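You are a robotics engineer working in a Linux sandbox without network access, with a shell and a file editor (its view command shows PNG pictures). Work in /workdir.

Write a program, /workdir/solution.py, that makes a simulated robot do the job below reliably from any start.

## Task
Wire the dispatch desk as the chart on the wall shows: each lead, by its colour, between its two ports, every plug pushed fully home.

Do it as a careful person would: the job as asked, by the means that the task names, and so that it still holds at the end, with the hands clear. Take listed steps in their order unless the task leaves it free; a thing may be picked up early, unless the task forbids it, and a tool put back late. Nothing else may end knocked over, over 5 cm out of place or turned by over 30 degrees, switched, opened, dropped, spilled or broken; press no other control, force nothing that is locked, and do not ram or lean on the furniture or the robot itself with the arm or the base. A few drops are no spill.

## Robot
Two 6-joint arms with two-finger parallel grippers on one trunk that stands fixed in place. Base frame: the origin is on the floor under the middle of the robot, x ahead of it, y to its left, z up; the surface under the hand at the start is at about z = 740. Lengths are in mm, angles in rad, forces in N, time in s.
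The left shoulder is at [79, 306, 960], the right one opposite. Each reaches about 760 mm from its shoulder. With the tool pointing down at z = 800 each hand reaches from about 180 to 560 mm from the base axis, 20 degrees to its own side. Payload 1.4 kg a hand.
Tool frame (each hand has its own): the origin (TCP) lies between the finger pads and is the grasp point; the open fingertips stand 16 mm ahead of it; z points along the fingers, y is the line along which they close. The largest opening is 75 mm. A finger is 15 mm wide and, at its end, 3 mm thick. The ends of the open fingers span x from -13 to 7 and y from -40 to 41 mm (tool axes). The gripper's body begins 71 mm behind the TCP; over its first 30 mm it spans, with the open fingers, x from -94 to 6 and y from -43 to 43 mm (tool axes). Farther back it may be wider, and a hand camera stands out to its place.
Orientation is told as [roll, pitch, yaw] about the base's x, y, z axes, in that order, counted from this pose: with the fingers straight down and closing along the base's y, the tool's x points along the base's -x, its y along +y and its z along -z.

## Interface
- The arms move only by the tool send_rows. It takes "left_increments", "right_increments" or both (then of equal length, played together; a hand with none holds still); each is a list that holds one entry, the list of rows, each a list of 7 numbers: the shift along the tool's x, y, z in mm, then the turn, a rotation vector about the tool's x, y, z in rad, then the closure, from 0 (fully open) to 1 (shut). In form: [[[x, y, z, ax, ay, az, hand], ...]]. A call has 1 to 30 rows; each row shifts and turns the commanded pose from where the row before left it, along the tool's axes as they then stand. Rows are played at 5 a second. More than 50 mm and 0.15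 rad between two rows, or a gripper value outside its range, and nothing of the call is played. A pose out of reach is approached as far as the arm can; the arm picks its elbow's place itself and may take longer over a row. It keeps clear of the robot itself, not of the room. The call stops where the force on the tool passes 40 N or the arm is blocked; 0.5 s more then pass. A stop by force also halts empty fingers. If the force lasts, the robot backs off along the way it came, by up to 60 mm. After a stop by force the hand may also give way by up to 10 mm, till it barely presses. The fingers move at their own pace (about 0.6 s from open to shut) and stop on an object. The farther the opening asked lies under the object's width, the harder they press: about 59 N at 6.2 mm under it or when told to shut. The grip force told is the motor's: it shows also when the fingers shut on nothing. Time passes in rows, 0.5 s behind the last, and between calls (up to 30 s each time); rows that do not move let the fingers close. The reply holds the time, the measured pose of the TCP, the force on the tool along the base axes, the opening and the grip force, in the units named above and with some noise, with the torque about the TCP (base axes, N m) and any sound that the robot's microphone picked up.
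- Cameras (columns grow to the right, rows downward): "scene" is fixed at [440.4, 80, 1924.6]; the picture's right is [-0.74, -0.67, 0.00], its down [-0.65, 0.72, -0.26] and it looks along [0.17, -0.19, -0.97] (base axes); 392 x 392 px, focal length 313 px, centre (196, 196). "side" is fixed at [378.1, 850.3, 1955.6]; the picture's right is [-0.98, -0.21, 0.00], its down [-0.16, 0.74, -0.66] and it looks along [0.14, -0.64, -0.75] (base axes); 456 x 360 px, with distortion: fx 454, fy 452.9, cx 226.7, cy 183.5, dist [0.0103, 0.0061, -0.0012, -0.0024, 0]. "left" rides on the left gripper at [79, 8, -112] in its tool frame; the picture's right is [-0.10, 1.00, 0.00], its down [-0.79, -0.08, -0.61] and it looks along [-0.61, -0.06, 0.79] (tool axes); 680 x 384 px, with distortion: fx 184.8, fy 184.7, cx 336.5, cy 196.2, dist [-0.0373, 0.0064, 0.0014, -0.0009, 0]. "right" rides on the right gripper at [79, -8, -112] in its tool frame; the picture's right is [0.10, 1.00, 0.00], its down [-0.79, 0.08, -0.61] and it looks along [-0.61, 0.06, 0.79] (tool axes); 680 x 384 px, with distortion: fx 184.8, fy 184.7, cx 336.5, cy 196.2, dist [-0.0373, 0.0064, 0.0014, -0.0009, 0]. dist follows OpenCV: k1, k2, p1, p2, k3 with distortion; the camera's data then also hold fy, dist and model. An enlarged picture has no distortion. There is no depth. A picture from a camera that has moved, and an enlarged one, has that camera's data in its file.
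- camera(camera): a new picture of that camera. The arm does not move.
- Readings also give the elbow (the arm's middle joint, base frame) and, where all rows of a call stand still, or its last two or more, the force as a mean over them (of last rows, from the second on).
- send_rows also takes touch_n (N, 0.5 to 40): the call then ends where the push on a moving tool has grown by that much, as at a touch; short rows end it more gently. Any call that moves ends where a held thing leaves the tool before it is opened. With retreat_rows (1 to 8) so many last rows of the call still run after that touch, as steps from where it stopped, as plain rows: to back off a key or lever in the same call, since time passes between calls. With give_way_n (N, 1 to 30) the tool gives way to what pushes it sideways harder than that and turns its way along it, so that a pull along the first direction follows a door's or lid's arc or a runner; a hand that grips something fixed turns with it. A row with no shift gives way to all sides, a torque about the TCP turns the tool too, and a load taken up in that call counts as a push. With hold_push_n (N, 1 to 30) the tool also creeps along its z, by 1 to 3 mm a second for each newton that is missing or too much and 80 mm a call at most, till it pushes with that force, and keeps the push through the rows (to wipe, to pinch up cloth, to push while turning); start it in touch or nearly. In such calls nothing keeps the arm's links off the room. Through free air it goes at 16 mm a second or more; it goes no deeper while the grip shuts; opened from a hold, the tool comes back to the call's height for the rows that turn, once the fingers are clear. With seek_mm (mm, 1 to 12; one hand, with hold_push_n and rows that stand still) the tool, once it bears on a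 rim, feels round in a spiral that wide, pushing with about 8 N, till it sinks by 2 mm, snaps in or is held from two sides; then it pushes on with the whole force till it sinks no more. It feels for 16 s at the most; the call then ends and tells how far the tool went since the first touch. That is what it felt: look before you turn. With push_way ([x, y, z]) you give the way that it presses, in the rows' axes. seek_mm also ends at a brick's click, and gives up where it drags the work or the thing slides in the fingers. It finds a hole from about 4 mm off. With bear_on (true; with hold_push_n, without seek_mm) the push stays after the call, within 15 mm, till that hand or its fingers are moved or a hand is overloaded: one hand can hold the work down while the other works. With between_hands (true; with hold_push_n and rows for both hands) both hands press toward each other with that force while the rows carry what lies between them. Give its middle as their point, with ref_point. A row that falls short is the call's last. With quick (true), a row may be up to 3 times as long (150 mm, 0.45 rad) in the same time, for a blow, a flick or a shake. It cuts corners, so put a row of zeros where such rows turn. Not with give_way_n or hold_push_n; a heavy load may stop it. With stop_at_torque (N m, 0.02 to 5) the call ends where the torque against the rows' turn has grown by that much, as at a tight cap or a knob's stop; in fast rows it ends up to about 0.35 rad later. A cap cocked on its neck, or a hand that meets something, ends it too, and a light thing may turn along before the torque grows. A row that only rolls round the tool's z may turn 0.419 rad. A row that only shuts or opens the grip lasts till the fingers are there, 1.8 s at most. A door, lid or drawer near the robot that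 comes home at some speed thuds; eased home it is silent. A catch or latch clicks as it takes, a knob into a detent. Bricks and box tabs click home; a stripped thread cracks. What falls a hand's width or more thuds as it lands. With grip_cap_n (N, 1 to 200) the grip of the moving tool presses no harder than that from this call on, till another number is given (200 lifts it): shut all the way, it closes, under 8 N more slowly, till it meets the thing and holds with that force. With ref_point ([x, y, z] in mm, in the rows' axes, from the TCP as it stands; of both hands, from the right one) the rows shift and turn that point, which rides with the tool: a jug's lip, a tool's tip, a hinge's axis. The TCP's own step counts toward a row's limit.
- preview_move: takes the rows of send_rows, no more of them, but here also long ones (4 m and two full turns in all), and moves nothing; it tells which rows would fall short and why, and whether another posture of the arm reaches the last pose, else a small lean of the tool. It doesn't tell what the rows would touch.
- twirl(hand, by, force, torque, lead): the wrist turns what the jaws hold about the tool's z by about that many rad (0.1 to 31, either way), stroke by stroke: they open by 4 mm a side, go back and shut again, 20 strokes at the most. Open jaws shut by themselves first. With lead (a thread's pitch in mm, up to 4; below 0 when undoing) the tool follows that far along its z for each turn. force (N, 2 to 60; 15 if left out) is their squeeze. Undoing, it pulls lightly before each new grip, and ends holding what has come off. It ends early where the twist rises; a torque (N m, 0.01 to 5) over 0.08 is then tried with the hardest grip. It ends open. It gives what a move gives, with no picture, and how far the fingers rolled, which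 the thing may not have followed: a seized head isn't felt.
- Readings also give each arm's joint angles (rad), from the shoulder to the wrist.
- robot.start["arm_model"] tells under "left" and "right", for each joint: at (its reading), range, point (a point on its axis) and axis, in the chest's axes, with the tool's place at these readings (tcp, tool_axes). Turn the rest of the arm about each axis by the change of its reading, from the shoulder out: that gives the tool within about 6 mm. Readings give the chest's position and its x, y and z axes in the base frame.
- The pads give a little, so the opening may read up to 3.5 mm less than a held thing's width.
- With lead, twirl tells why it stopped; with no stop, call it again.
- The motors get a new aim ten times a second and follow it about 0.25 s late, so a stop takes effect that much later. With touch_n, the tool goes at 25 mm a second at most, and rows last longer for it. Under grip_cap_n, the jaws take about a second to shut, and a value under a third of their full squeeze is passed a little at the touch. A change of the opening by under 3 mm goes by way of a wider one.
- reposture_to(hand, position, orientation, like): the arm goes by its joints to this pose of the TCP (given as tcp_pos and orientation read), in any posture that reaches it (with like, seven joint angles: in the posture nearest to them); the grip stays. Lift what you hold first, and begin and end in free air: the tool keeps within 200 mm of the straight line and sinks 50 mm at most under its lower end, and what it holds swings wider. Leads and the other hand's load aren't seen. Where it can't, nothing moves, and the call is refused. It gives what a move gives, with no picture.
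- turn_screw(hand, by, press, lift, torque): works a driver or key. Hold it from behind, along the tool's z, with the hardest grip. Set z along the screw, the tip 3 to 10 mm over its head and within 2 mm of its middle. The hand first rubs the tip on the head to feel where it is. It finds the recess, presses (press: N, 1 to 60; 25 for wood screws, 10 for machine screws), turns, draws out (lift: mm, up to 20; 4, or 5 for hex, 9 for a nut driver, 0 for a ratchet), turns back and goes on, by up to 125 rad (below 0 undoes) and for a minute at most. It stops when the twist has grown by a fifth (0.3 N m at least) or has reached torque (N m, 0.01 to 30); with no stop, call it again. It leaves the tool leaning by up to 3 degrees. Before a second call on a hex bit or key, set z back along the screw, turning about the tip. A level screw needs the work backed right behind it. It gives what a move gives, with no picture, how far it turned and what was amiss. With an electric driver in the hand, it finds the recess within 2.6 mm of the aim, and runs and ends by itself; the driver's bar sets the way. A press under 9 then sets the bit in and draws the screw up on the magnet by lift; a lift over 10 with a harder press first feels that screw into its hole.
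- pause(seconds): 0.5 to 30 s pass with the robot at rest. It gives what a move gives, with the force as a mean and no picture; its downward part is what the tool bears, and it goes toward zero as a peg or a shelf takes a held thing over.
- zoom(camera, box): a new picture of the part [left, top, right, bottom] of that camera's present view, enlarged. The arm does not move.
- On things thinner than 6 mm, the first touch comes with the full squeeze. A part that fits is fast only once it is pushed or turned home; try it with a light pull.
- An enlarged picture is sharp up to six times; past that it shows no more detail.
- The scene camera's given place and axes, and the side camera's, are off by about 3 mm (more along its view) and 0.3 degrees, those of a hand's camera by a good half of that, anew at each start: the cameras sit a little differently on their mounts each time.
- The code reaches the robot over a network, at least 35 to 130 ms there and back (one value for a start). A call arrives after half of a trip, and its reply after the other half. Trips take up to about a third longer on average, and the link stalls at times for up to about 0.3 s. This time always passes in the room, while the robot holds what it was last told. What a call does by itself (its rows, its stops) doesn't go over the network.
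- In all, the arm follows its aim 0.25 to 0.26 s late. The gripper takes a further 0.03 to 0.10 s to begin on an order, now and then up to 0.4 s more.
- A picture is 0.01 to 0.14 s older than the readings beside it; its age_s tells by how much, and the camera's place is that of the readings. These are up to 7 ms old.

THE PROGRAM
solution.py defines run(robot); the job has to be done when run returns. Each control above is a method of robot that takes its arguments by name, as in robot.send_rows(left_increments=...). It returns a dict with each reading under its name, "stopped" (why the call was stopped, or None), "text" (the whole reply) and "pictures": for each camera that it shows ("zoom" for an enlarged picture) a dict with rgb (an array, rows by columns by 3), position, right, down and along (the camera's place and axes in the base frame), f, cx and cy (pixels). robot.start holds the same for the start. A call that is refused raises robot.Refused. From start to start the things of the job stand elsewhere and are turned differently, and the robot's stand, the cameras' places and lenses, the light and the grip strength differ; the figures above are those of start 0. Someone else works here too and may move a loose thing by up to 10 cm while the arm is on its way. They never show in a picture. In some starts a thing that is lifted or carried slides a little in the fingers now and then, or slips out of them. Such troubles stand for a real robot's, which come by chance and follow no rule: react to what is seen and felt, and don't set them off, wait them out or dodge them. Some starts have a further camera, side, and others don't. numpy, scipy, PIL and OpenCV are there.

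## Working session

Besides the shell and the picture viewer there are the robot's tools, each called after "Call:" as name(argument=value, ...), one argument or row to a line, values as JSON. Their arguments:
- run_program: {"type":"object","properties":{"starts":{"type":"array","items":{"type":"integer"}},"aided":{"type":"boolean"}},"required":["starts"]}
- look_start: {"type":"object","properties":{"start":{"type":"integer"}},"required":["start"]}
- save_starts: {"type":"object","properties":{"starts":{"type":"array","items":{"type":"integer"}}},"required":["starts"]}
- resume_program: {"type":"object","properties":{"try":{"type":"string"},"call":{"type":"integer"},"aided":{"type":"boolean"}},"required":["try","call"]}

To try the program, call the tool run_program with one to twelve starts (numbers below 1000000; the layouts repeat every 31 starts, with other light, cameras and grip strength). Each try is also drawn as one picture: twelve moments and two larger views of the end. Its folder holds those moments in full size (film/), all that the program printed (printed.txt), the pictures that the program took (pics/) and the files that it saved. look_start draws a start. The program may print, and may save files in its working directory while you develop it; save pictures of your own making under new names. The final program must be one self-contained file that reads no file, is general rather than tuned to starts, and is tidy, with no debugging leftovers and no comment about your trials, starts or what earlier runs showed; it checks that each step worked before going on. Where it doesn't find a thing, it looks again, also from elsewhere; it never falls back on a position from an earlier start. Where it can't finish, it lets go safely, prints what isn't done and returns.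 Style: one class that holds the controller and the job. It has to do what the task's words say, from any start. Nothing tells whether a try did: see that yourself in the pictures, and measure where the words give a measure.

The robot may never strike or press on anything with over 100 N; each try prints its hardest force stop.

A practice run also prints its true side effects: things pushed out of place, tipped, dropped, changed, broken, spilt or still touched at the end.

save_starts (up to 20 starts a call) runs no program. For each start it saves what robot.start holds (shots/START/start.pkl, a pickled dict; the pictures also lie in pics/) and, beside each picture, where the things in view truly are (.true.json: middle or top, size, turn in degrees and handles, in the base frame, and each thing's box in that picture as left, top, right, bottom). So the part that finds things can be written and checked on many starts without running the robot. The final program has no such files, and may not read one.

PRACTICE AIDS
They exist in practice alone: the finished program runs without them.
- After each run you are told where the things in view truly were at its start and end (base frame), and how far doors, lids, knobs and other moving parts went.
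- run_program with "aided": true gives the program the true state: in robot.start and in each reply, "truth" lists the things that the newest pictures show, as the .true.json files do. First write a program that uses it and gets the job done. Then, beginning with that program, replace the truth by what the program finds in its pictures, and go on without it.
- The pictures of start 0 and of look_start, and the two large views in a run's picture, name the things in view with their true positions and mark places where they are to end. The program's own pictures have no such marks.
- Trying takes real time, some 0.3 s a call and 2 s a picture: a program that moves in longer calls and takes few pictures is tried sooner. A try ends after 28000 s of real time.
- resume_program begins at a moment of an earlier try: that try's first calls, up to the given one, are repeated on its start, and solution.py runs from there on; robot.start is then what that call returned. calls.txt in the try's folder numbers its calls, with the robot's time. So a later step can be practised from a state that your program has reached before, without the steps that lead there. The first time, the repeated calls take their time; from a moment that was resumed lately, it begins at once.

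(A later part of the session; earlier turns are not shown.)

View /workdir/view/a.png

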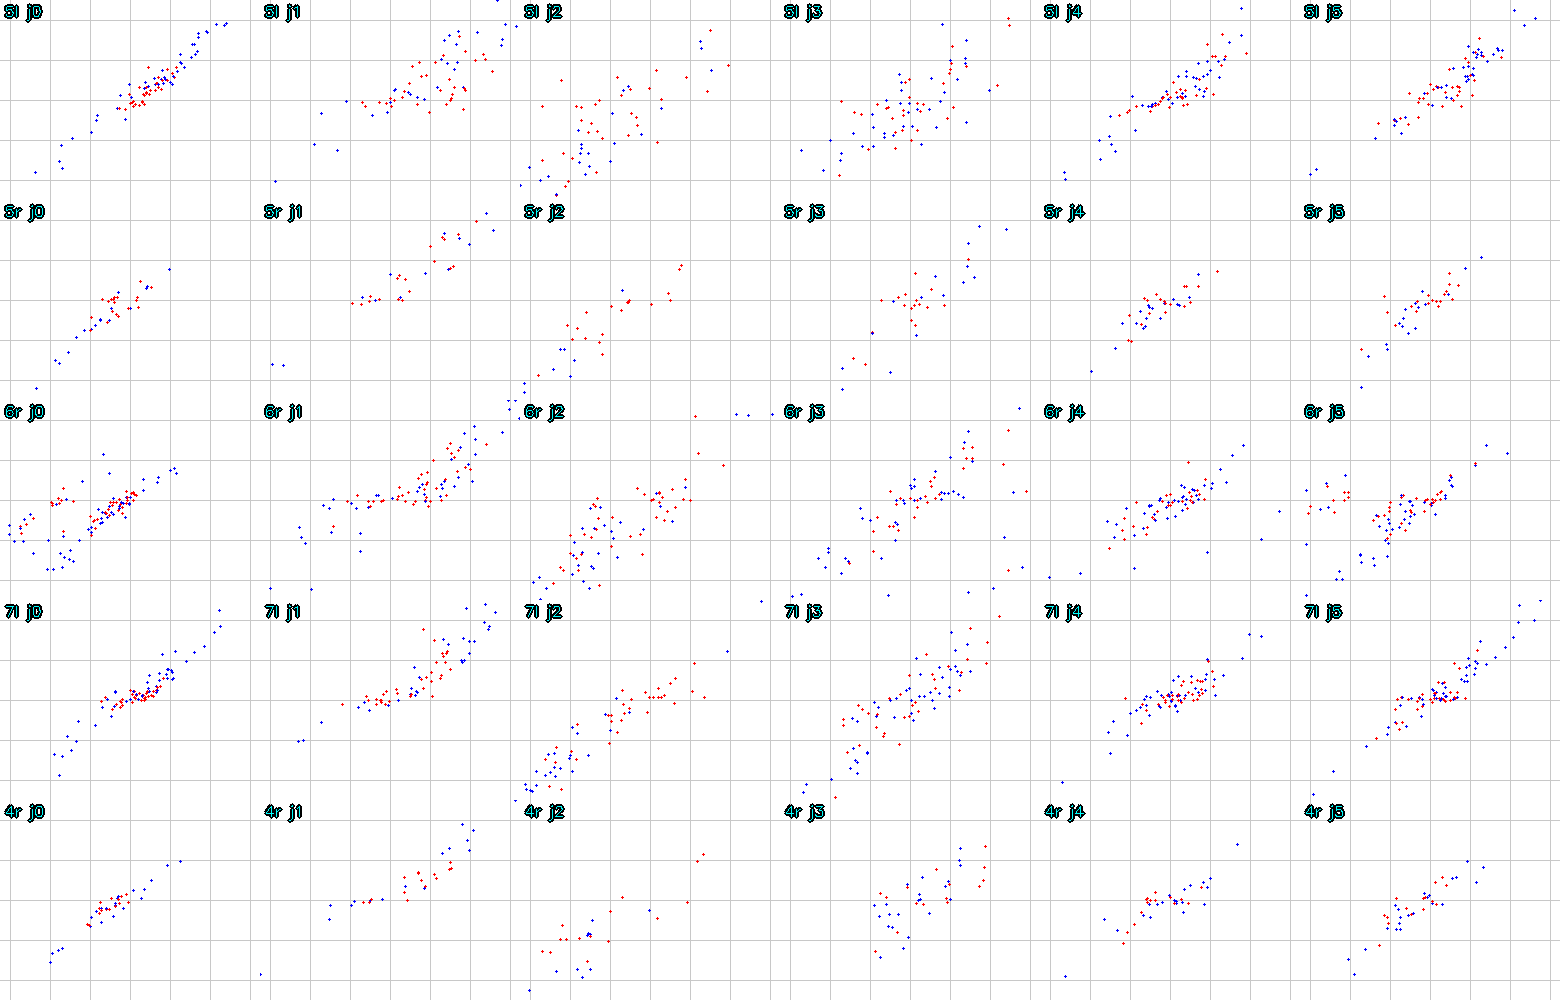

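```bash
cd /workdir && wc -l src/*.py dev/*.py && cat src/a_geom.py src/c_arm.py
```

```text
   130 src/a_geom.py
   209 src/b_faces.py
   114 src/c_arm.py
   359 src/d_plugs.py
   360 src/m_core.py
   733 src/n_job.py
    44 dev/exp1.py
    20 dev/exp2.py
    34 dev/exp3.py
    15 dev/exp4.py
    35 dev/exp5.py
    19 dev/exp6.py
    60 dev/exp_common.py
    71 dev/lib0.py
    95 dev/trace.py
  2298 total
"""Wires the dispatch desk: finds each plug, carries it to its port and pushes it home."""

import re
from functools import lru_cache
from itertools import combinations, permutations, product
from types import SimpleNamespace as Record

import cv2
import numpy as np
from scipy import ndimage
from scipy.spatial.transform import Rotation

DESK = 740.0
HANDS = ("left", "right")
UP = np.array([0.0, 0.0, 1.0])
TOOL_DOWN = np.diag([-1.0, 1.0, -1.0])


# ------------------------------------------------------------------------------ poses and cameras

def pose(rotation=None, place=(0, 0, 0)):
    """A rigid pose as a 4 x 4 matrix."""
    result = np.eye(4)
    if rotation is not None:
        result[:3, :3] = rotation
    result[:3, 3] = place
    return result


def inverse(frame):
    return pose(frame[:3, :3].T, -frame[:3, :3].T @ frame[:3, 3])


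def apply(frame, points):
    return np.asarray(points, float) @ frame[:3, :3].T + frame[:3, 3]


def turn(vector):
    return cv2.Rodrigues(np.asarray(vector, float))[0]


def turn_vector(rotation):
    return Rotation.from_matrix(rotation).as_rotvec()


def about(axis, degrees):
    return turn(np.eye(3)["xyz".index(axis)] * np.radians(degrees))


def wrap(degrees):
    return (degrees + 180.0) % 360.0 - 180.0


def heading(frame):
    """The direction of a frame's x axis seen from above, in degrees."""
    return np.degrees(np.arctan2(frame[1, 0], frame[0, 0]))


def flat(x, y, yaw, z=DESK):
    return pose(about("z", yaw), (x, y, z))


def shifted(frame, shift):
    return pose(frame[:3, :3], frame[:3, 3] + shift)


def nudged(frame, twist):
    """The frame shifted and turned about its own origin, both along the outer axes."""
    return pose(turn(twist[3:]) @ frame[:3, :3], frame[:3, 3] + twist[:3])


def twist_between(start, goal):
    return np.r_[goal[:3, 3] - start[:3, 3], turn_vector(goal[:3, :3] @ start[:3, :3].T)]


def spread(millimetres, degrees):
    """Standard deviations of a twist."""
    return np.r_[np.ones(3) * millimetres, np.ones(3) * np.radians(degrees)]


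def camera_pose(picture):
    axes = np.column_stack([picture["right"], picture["down"], picture["along"]])
    return pose(Rotation.from_matrix(axes).as_matrix(), picture["position"])


def project(picture, points):
    """Pixel coordinates (array indices) of points given in the camera's frame."""
    depth = np.maximum(points[..., 2], 1.0)
    x, y = points[..., 0] / depth, points[..., 1] / depth
    if "dist" in picture:
        k1, k2, p1, p2, k3 = picture["dist"]
        r2 = np.minimum(x * x + y * y, 9.0)
        gain = 1 + r2 * (k1 + r2 * (k2 + r2 * k3))
        x, y = (x * gain + 2 * p1 * x * y + p2 * (r2 + 2 * x * x),
                y * gain + p1 * (r2 + 2 * y * y) + 2 * p2 * x * y)
    return np.stack([picture["cx"] - 0.5 + picture["f"] * x,
                     picture["cy"] - 0.5 + picture.get("fy", picture["f"]) * y], -1)


def in_picture(picture, pixels, margin=1.0):
    rows, columns = picture["rgb"].shape[:2]
    return ((pixels >= margin) & (pixels <= np.array([columns, rows]) - 1 - margin)).all(-1)


def sample(image, pixels, interpolation=cv2.INTER_LINEAR):
    """The image's values at a two-dimensional array of pixel coordinates."""
    pixels = np.clip(pixels, -9, 9999).astype(np.float32)
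    return cv2.remap(image, pixels[..., 0], pixels[..., 1], interpolation,
                     borderMode=cv2.BORDER_REPLICATE)


def blur(image, sigma):
    return cv2.GaussianBlur(image, (0, 0), sigma)


def solve(residual, start, steps, rounds=6, robust=0):
    """Gauss-Newton; the first `robust` residuals count less where they are large.

    Returns the solution and its information matrix.
    """
    x = np.array(start, float)
    for _ in range(rounds):
        error = residual(x)
        slopes = np.column_stack([(residual(x + step) - error) / step.sum()
                                  for step in np.diag(steps)])
        weight = np.ones(len(error))
        weight[:robust] = 1 / (1 + (error[:robust] / 2) ** 2)
        information = slopes.T @ (weight[:, None] * slopes)
        x -= np.linalg.solve(information, slopes.T @ (weight * error))
    return x, information


# ---------------------------------------------------------------------------------------- the arm
# Joint angles here: base yaw, three pitches counted from straight up, wrist yaw, wrist roll.

STIFFNESS = np.array([80.0, 80.0, 80.0, 10.0, 10.0, 10.0]) * 1000  # N mm per rad
FRICTION = np.array([4.0, 8.0, 8.0, 7.0, 7.0, 6.0]) / 1000  # rad that a joint trails its aim
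MID_POSTURE = np.array([0.0, 0.5, 1.7, 0.4, 0.0, 0.0])


def build_arm(model, chest):
    """Link lengths and joint limits from the robot's description of an arm."""
    joints = [0, 1, 3, 4, 5, 6]
    points, axes = np.array(model["point"])[joints] + chest, np.array(model["axis"])[joints]
    tool = pose(Rotation.from_matrix(np.array(model["tool_axes"]).T).as_matrix(),
                np.add(model["tcp"], chest))
    wrist = points[5] + axes[5] * ((points[4] - points[5]) @ axes[5])
    base = np.r_[points[0, :2], points[1, 2]]
    chain = np.array([base, points[1], points[2], points[3], wrist])
    arm = Record(base=base, links=np.linalg.norm(np.diff(chain, axis=0), axis=1),
                 wrist=apply(inverse(tool), wrist))
    angles = joint_angles(arm, tool)
    signs = np.sign((arm_chain(arm, angles)[1] * axes).sum(1))
    room = np.array(model["range"])[joints] - np.array(model["at"])[joints, None]
    arm.limits = angles[:, None] + np.sort(room * signs[:, None], axis=1)
    return arm


def arm_chain(arm, angles):
    """The tool's pose, the joints' axes and a point on each axis."""
    frame, place = turn(UP * angles[0]), arm.base
    axes, points = [UP], [place]
    place = place + frame[:, 0] * arm.links[0]
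    for angle, length in zip(angles[1:4], arm.links[1:]):
        axes.append(frame[:, 1])
        points.append(place)
        frame = frame @ turn((0, angle, 0))
        place = place + frame[:, 2] * length
    axes.append(frame[:, 0])
    frame = frame @ turn((angles[4], 0, 0)) @ turn((0, 0, angles[5]))
    return (pose(frame, place - frame @ arm.wrist), np.array(axes + [frame[:, 2]]),
            np.array(points + [place, place]))


def joint_angles(arm, tool):
    """Inverse kinematics with the elbow up; out of reach, the elbow comes out straight."""
    wrist = apply(tool, arm.wrist) - arm.base
    yaw = np.arctan2(wrist[1], wrist[0])
    local = turn(-UP * yaw) @ tool[:3, :3]
    pitch = np.arctan2(local[0, 2], local[2, 2]) % (2 * np.pi)
    offset, upper, fore, short = arm.links
    out = np.hypot(*wrist[:2]) - offset - short * np.sin(pitch)
    up = wrist[2] - short * np.cos(pitch)
    elbow = np.arccos(np.clip((out ** 2 + up ** 2 - upper ** 2 - fore ** 2) / (2 * upper * fore), -1, 1))
    shoulder = np.arctan2(out, up) - np.arctan2(fore * np.sin(elbow), upper + fore * np.cos(elbow))
    return np.array([yaw, shoulder, elbow, pitch - shoulder - elbow,
                     -np.arcsin(np.clip(local[1, 2], -1, 1)), np.arctan2(local[1, 0], local[1, 1])])


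def joint_torques(arm, angles, force, point=(0, 0, 0)):
    """The torques (N mm) with which a point of the tool exerts a force."""
    tool, axes, points = arm_chain(arm, angles)
    return np.cross(axes, apply(tool, point) - points) @ force


def joint_errors(arm, angles, errors):
    """How far the joints stand from their readings: by offset, by gain and by the arm's weight."""
    tool, axes, points = arm_chain(arm, angles)
    masses = ((points[1:3].mean(0), 1.2, 2), (points[2:4].mean(0), 0.9, 3), (points[4], 0.5, 4),
              (apply(tool, (-40, 0, -110)), 1.0, 6))
    load = np.zeros(6)
    for place, mass, carriers in masses:
        lever = (place - points[:carriers]) * mass * 9.81e-3
        load[:carriers] += lever[:, 0] * axes[:carriers, 1] - lever[:, 1] * axes[:carriers, 0]
    return errors[:6] + errors[6:12] * (angles - MID_POSTURE) + errors[12:18] * load


def joint_room(arm, angles):
    """How far (rad) a posture is from the nearest joint limit or a stretched elbow."""
    return min((angles - arm.limits[:, 0]).min(), (arm.limits[:, 1] - angles).min(), (angles[2] - 0.3) / 2)


def leaning(place, yaw, lean):
    """A pose of the tool with the fingers pointing down and `lean` degrees ahead."""
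    return pose(about("z", yaw) @ about("y", -lean) @ TOOL_DOWN, place)


def corners(*ranges):
    return np.stack(np.meshgrid(*ranges), -1).reshape(-1, 3).astype(float)


FINGERTIP = np.array([[7.0, 0.0, 16.7], [-6.0, 0.0, 16.7]])
BEAM = (np.eye(4), (-200, -435, 0), (172, 435, 876))  # where the robot keeps its hands out


@lru_cache(maxsize=None)
def hand_shape(opening):
    """Points on the fingers, the gripper's body, the wrist and the camera, in the tool's frame."""
    fingers = [corners((7, -6 - 0.9 * back), np.array([-1, 1]) * (opening / 2 + 3 + 0.28 * back), 16.7 - back)
               for back in (0, 12, 25, 45, 65, 87)]
    return np.vstack(fingers + [corners((-94, -44, 6), (-47, 0, 47), (-71, -117)),
                                corners((-80, -8), (-36, 36), (-160, -205)),
                                corners((35, 65, 88), (-20, 20), (-102, -138))])


def clearance(points, boxes):
    """The least distance from any of the points to any box, given as (frame, low, high)."""
    least = np.inf
    for frame, low, high in boxes:
        local = apply(inverse(frame), points)
        beyond = np.maximum(low - local, local - high)
        least = min(least, (np.linalg.norm(np.maximum(beyond, 0), axis=1)
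                            + np.minimum(beyond.max(1), 0)).min())
    return least
```

```bash
cd /workdir && cat src/m_core.py
```

```text
# ------------------------------------------------------------------------ the controller and the job

CHART = {"green": (("printer", "USB"), ("computer", "USB 1")),
         "red": (("printer", "24 V"), ("power", "24 V")),
         "black": (("power", "12 V"), ("computer", "12 V")),
         "yellow": (("power", "NET"), ("computer", "NET")),
         "white": (("computer", "USB 2"), ("scale", "USB"))}
SHORT_LEADS = ("yellow", "white")
LEAN = 40.0  # degrees by which the fingers lean ahead, to stay clear of a front while plugging
GRIP_AT = 19.0  # mm behind its shoulder at which a plug is gripped for that
HOVER = 45.0  # mm above a grasp from where the hand takes a last look
HIGH_GRIP = 3.5  # mm above the desk at which the fingertips stay where cables lie beside a plug
PAD_GIVE = 1.1  # mm by which the opening reads less than a held plug's width
AIMS = np.array([(0, 0, 0.4), (0, 0, 1.0), (0, 0, -1.3), (0, 1.3, 0.6), (0, -1.3, 0.6)])  # off a port's middle
FLEX = 0.3  # mm by which the readings run ahead of the plug for each newton of push

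ARM_DOUBT = np.radians([2.5] * 6 + [0.8] * 6 + [0.05, 0.1, 0.15, 0.3, 0.3, 0.3])
ARM_SAG = np.radians([0, 0.2, 0.25, 0.35, 0.2, 0])
MOUNT_DOUBT = spread(1.7, 0.27)
SLACK_DOUBT = spread(1.4, 0.4)
SCENE_DOUBT = np.array([7.0, 7.0])
DEVICE_DOUBT = np.array([60.0, 60.0, 15.0])


class DeskWiring:
    """The controller and the job.

    One Kalman filter holds what the cameras tell: each arm's joint errors, each camera's seat
    on its mount, the slack left over at the present pose, and where the devices stand.
    A step that does not work out raises RuntimeError, and the job goes on from a new look.
    """

    def __init__(self, robot):
        self.robot = robot
        self.readings = robot.start
        self.heard = set()
        self.state, self.doubt = np.zeros(0), np.zeros((0, 0))
        self.hands = [self.add_hand(name) for name in HANDS]
        self.devices = {name: self.add_unknowns(np.zeros(3), DEVICE_DOUBT) for name in DEVICES}
        self.scene = self.add_unknowns(np.zeros(2), SCENE_DOUBT)
        self.first_doubt = self.doubt.copy()
        self.known, self.calibrated, self.registered = set(), False, False
        self.ports = [Record(colour=colour, device=device, label=label, across=across, kind=kind,
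                             filled=False, inspected=False, plug_seen=None, rolls=0, misses=0)
                      for colour, ends in CHART.items() for device, wanted in ends
                      for label, across, kind in DEVICES[device].ports if label == wanted]
        self.desk = None
        self.desk_colours = {}
        self.setbacks = dict.fromkeys(CHART, 0)
        self.failures = 0
        self.tried = []
        self.in_doubt = []

    # ---- the filter

    def add_unknowns(self, values, deviations):
        part = np.arange(len(values)) + len(self.state)
        self.state = np.r_[self.state, values]
        self.doubt = np.pad(self.doubt, (0, len(values)))
        self.doubt[part, part] = np.square(deviations)
        return part

    def add_hand(self, name):
        start = self.robot.start
        hand = Record(name=name, side=1 if name == "left" else -1, lens=start["pictures"][name],
                      arm=build_arm(start["arm_model"][name], np.array(start["chest position"])),
                      errors=self.add_unknowns(np.r_[np.zeros(12), ARM_SAG], ARM_DOUBT),
                      mount=self.add_unknowns(np.zeros(6), MOUNT_DOUBT),
                      slack=self.add_unknowns(np.zeros(6), SLACK_DOUBT),
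                      opening=75.0, plug=None, parked=False, fingers_seen=False)
        hand.aim = self.read_tool(hand)
        hand.camera = inverse(hand.aim) @ camera_pose(hand.lens)
        return hand

    def read_tool(self, hand):
        rotation = Rotation.from_euler("xyz", self.readings[f"{hand.name}_orientation"]).as_matrix()
        return pose(rotation @ TOOL_DOWN, self.readings[f"{hand.name}_tcp_pos"])

    def read_angles(self, hand):
        return joint_angles(hand.arm, self.read_tool(hand))

    def tool(self, hand, state=None):
        """Where the tool truly is."""
        state = self.state if state is None else state
        angles = self.read_angles(hand)
        angles = angles + joint_errors(hand.arm, angles, state[hand.errors])
        return nudged(arm_chain(hand.arm, angles)[0], state[hand.slack])

    def angles_for(self, hand, tool):
        """The joint readings at which the tool truly has this pose."""
        true = joint_angles(hand.arm, nudged(tool, -self.state[hand.slack]))
        angles = true
        for _ in range(3):
            angles = true - joint_errors(hand.arm, angles, self.state[hand.errors])
        return angles

    def camera_on_tool(self, hand, state=None):
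        return nudged(hand.camera, (self.state if state is None else state)[hand.mount])

    def camera(self, hand, state=None):
        return self.tool(hand, state) @ self.camera_on_tool(hand, state)

    def device(self, name, state=None):
        return flat(*(self.state if state is None else state)[self.devices[name]])

    def revised(self, parts, residual):
        """The filter's state and doubt after a measurement whose residual depends on some parts."""
        used = np.concatenate(parts)
        root = np.linalg.cholesky(self.doubt[np.ix_(used, used)])
        gain = np.linalg.solve(root, self.doubt[used]).T
        count = len(residual(self.state))
        step, information = solve(lambda x: np.r_[residual(self.state + gain @ x), x],
                                  np.zeros(len(used)), np.full(len(used), 1e-3), 3)
        step, information = solve(lambda x: np.r_[residual(self.state + gain @ x), x],
                                  step, np.full(len(used), 1e-3), 3, count)
        shrink = np.eye(len(used)) - np.linalg.inv(information)
        return self.state + gain @ step, self.doubt - gain @ shrink @ gain.T, step @ step

    def loosen(self, part, deviations):
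        self.doubt[part, part] += np.square(deviations)

    def age_slack(self, hand, moved):
        """The slack known at one pose tells less the farther the hand has gone."""
        keep = np.exp(-(np.linalg.norm(moved / spread(150, 40)) + 0.05))
        self.state[hand.slack] *= keep
        self.doubt[hand.slack] *= keep
        self.doubt[:, hand.slack] *= keep
        self.loosen(hand.slack, SLACK_DOUBT * np.sqrt(1 - keep ** 2))

    # ---- sounds and pictures

    def listen(self, reply):
        self.heard.update(re.findall(r"\b(snap|pop)\b", reply["text"]))
        return reply

    def enlarged(self, name, pixel, factor):
        size = np.array(self.robot.start["pictures"][name]["rgb"].shape[1::-1])
        half = size / np.clip(factor, 1.2, 6.0) / 2
        middle = np.clip(pixel, half, size - half)
        box = [int(round(edge)) for edge in (*(middle - half), *(middle + half))]
        return self.listen(self.robot.zoom(camera=name, box=box))["pictures"]["zoom"]

    def close_view(self, hand, point, width):
        """An enlarged picture that shows about `width` mm around a point."""
        local = apply(inverse(self.camera(hand)), point)
        factor = hand.lens["rgb"].shape[1] * local[2] / (hand.lens["f"] * width)
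        return self.enlarged(hand.name, project(hand.lens, local), factor)

    def view(self, name, picture, camera, colour):
        """A picture prepared for finding one colour, with the desk as the measure of its light."""
        desk = desk_colour(picture["rgb"])
        if desk is not None:
            self.desk_colours[name] = desk
        return prepared(picture, camera, colour, self.desk_colours.get(name, DESK_COLOUR * 200))

    def absorb(self, hand, picture, name, marks):
        """Updates the filter from a front's marks, unless it cannot explain them."""
        def residual(state):
            seen = apply(inverse(self.camera(hand, state)) @ self.device(name, state), marks.places)
            return ((project(picture, seen) - marks.pixels) / marks.doubt[:, None]).ravel()

        state, doubt, surprise = self.revised([hand.errors, hand.mount, hand.slack,
                                               self.devices[name]], residual)
        if surprise > 60 or np.median(np.abs(residual(state))) > 1.6:
            return False
        self.state, self.doubt = state, doubt
        return True

    def discover(self, hand, picture, names):
        """Looks for fronts anywhere in a picture and measures each in a closer one; returns those found."""
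        camera, found = self.camera(hand), set()
        planes = [inverse(camera) @ flat(camera[0, 3] + distance, camera[1, 3], yaw)
                  for distance in np.geomspace(135, 440, 23) for yaw in range(-25, 26, 5)]
        guesses = find_fronts(picture, sorted(names), planes, (260, 60))
        for name in sorted(guesses, key=lambda name: (name not in self.known, -len(DEVICES[name].ports))):
            score, guess = guesses[name]
            if score < 0.42:
                continue
            closer = self.close_view(hand, apply(self.camera(hand) @ guess, (0, 0, DEVICES[name].level)), 230)
            marks = front_marks(closer, name, front_marks(picture, name, guess).pose)
            if marks.distinct >= 2 + sum(2 - port.filled for port in self.ports if port.device == name):
                if name not in self.known:
                    seen = self.camera(hand) @ marks.pose
                    self.state[self.devices[name]] = *seen[:2, 3], heading(seen)
                if self.absorb(hand, closer, name, marks):
                    found.add(name)
        self.known |= found
        return found

    def track(self, hand, picture, fresh=None):
        """Updates the filter from the known fronts in a picture; returns those that it showed.

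        The front named as `fresh` has just been measured, so that a single distinct mark will do.
        """
        shown = []
        for name in sorted(self.known, key=lambda name: np.linalg.norm(
                self.device(name)[:3, 3] - self.tool(hand)[:3, 3])):
            guess = inverse(self.camera(hand)) @ self.device(name)
            places = apply(guess, on_front(*front_drawing(name, 1)[1][:, :2].T))
            if (inverse(guess)[0, 3] > -30 or pixel_size(picture, guess).max() > 2.0
                    or (in_picture(picture, project(picture, places)) & (places[:, 2] > 40)).sum() < 3):
                continue
            marks = front_marks(picture, name, guess)
            if marks.distinct < 4:
                guess = find_fronts(picture, [name], [guess], (25, 25))[name][1]
                marks = max(marks, front_marks(picture, name, guess), key=lambda found: found.distinct)
            needed = 1 if name == fresh and len(marks.places) > 5 else 3
            if marks.distinct >= needed and self.absorb(hand, picture, name, marks):
                shown.append(name)
        return shown

    def look_at_fingers(self, hand):
        """Finds how the camera sits on the hand, from where it sees the fingertips."""
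        def residual(state):
            return (project(picture, apply(inverse(self.camera_on_tool(hand, state)), tips))
                    - project(picture, apply(inverse(hand.camera), tips + shifts))).ravel() / 2.5

        picture = self.close_view(hand, apply(self.tool(hand), (0, 0, 10)), 110)
        view = self.view(hand.name, picture, hand.camera, "black")
        tips = corners(4, np.array([-1, 1]) * (self.readings[f"{hand.name}_opening"] / 2 + 1.7), FINGERTIP[0, 2])
        scores, shifts = zip(*(find_fingertip(view, tip) for tip in tips))
        if min(scores) > 0.4 and np.ptp(shifts, axis=0).max() < 1.1:
            self.state, self.doubt, _ = self.revised([hand.mount], residual)
            hand.fingers_seen = True

    # ---- motion

    def play(self, hand, postures):
        """Sends a hand through commanded postures; returns whether all were played."""
        hand.parked = False
        for first in range(0, len(postures), 30):
            rows = []
            for angles in postures[first:first + 30]:
                step = inverse(hand.aim) @ arm_chain(hand.arm, angles)[0]
                shift, spin = step[:3, 3].round(1), turn_vector(step[:3, :3]).round(3)
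                rows.append([*map(float, shift), *map(float, spin), float(1 - hand.opening / 75)])
                hand.aim = hand.aim @ pose(turn(spin), shift)
            before = self.read_tool(hand)
            self.readings = self.listen(self.robot.send_rows(**{f"{hand.name}_increments": [rows]}))
            self.age_slack(hand, twist_between(before, self.read_tool(hand)))
            if self.readings["stopped"] or "out of reach" in self.readings["text"]:
                hand.aim = self.read_tool(hand)
                return False
        return True

    def ramp_to(self, hand, start, goal, pace):
        """Postures from one to another, the tool going `pace` mm a row at most."""
        twist = twist_between(arm_chain(hand.arm, start)[0], arm_chain(hand.arm, goal)[0])
        count = int(max(np.linalg.norm(twist[:3]) / pace,
                        np.linalg.norm(twist[3:]) / min(0.13, pace / 150))) + 1
        return list(np.linspace(start, goal, count + 1)[1:])

    def command(self, hand, angles, pace=8.0):
        return self.play(hand, self.ramp_to(hand, joint_angles(hand.arm, hand.aim), angles, pace) + [angles])

    def tension(self, hand):
        return joint_angles(hand.arm, hand.aim) - self.read_angles(hand)

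    def steer(self, hand, goal, pace=8.0):
        """A short step to a true pose, keeping the tension that carries the joints' friction."""
        played = self.command(hand, self.angles_for(hand, goal) + self.tension(hand), pace)
        self.check_hold(hand)
        if not played:
            raise RuntimeError(f"the {hand.name} arm was stopped")

    def grip(self, hand, opening):
        """Sets the fingers and returns the opening that they came to."""
        hand.opening = opening
        self.play(hand, [joint_angles(hand.arm, hand.aim)] * 4)
        return self.readings[f"{hand.name}_opening"]

    def port_pose(self, port):
        """The pose of a plug that is home in this port."""
        return self.device(port.device) @ pose(None, (0, -port.across, DEVICES[port.device].level))

    def obstacles(self):
        """The devices and the plugs in them, as boxes."""
        boxes = []
        for name in sorted(self.known):
            depth, width, height = DEVICES[name].size
            boxes.append((self.device(name), (0, -width / 2, 0), (depth, width / 2, height)))
        return boxes + [(self.port_pose(port), (-TAIL - 2, -9, -6), (0, 9, 6))
                        for port in self.ports if port.filled]

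    def room(self, hand, tool):
        """How far (rad) the arm is from its limits with the tool at this pose; 100 mm count as 1."""
        room = joint_room(hand.arm, joint_angles(hand.arm, tool))
        if room < -0.14:
            return room
        angles = self.angles_for(hand, tool)
        return min(joint_room(hand.arm, angles),
                   clearance(apply(arm_chain(hand.arm, angles)[0], hand_shape(16)), [BEAM]) / 100)

    def path(self, hand, stops):
        """Postures along straight lines between true poses, the wrist turning as its joints allow."""
        low, high = hand.arm.limits.T + [[0.02], [-0.02]]
        low[2] = 0.3
        ends = [np.clip(self.angles_for(hand, stop), low, high) for stop in stops]
        postures = []
        for first, last in zip(ends, ends[1:]):
            start, goal = (arm_chain(hand.arm, angles)[0][:3, 3] for angles in (first, last))
            count = int(max(np.linalg.norm(goal - start) / 24, np.abs(last - first).max() / 0.1)) + 1
            for part in np.arange(1, count + 1) / count:
                rotation = arm_chain(hand.arm, first + (last - first) * part)[0][:3, :3]
                postures.append(np.clip(joint_angles(hand.arm, pose(rotation, start + (goal - start) * part)),
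                                        low, high))
        return postures

    def free_space(self, hand, postures):
        """The hand's least distance from any obstacle over some postures."""
        def swept(all_angles):
            return np.vstack([apply(arm_chain(hand.arm, angles)[0], shape) for angles in all_angles])

        shape = hand_shape(round(max(hand.opening, 16)))
        if hand.plug:
            shape = np.vstack([shape, apply(self.held(hand), corners((13, -TAIL), (-8, 8), -6))])
        true = [angles + joint_errors(hand.arm, angles, self.state[hand.errors]) for angles in postures]
        return min(clearance(swept(true), self.obstacles()), 3 * clearance(swept(postures), [BEAM]))

    def travel(self, hand, goal, lowest=80.0):
        """Takes the tool to a true pose, `lowest` mm over the desk or as much higher as it must."""
        start = self.tool(hand)
        needed = min(15.0, self.free_space(hand, [self.read_angles(hand), self.angles_for(hand, goal)]) - 3)
        routes = []
        for height in DESK + lowest + np.array([0, 35, 80, 135, 190]):
            over = [shifted(end, UP * max(0, height - end[2, 3])) for end in (start, goal)]
            route = self.path(hand, [start, *over, goal])
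            routes.append((self.free_space(hand, route), route))
            if routes[-1][0] >= needed:
                break
        postures = [joint_angles(hand.arm, hand.aim)]
        for angles in max(routes, key=lambda each: round(each[0]))[1]:
            if np.abs(angles - postures[-1]).max() > 0.004:
                postures += self.ramp_to(hand, postures[-1], angles, 30.0 if hand.plug else 45.0)
        played = self.play(hand, postures[1:] + postures[-1:])
        miss = twist_between(hand.aim, self.read_tool(hand))
        if not played or np.linalg.norm(miss[:3]) > 25:
            self.command(hand, self.read_angles(hand), 20.0)
            self.check_hold(hand)
            raise RuntimeError(f"the {hand.name} arm did not get where it was sent")
        hand.aim = nudged(hand.aim, 0.25 * miss)
        self.check_hold(hand)

    def park(self):
        """Takes both hands out of the view from above."""
        for hand in self.hands:
            if not hand.parked:
                self.travel(hand, leaning((235, 470 * hand.side, 1000), 40 * hand.side, 0))
                hand.parked = True

    def held(self, hand):
        """The held plug's pose in the tool's frame."""
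        return self.camera_on_tool(hand) @ hand.plug.in_camera

    def check_hold(self, hand):
        if hand.plug and self.readings[f"{hand.name}_opening"] < hand.plug.least_opening:
            colour, hand.plug = hand.plug.colour, None
            raise RuntimeError(f"the {colour} plug slipped out of the fingers")
```

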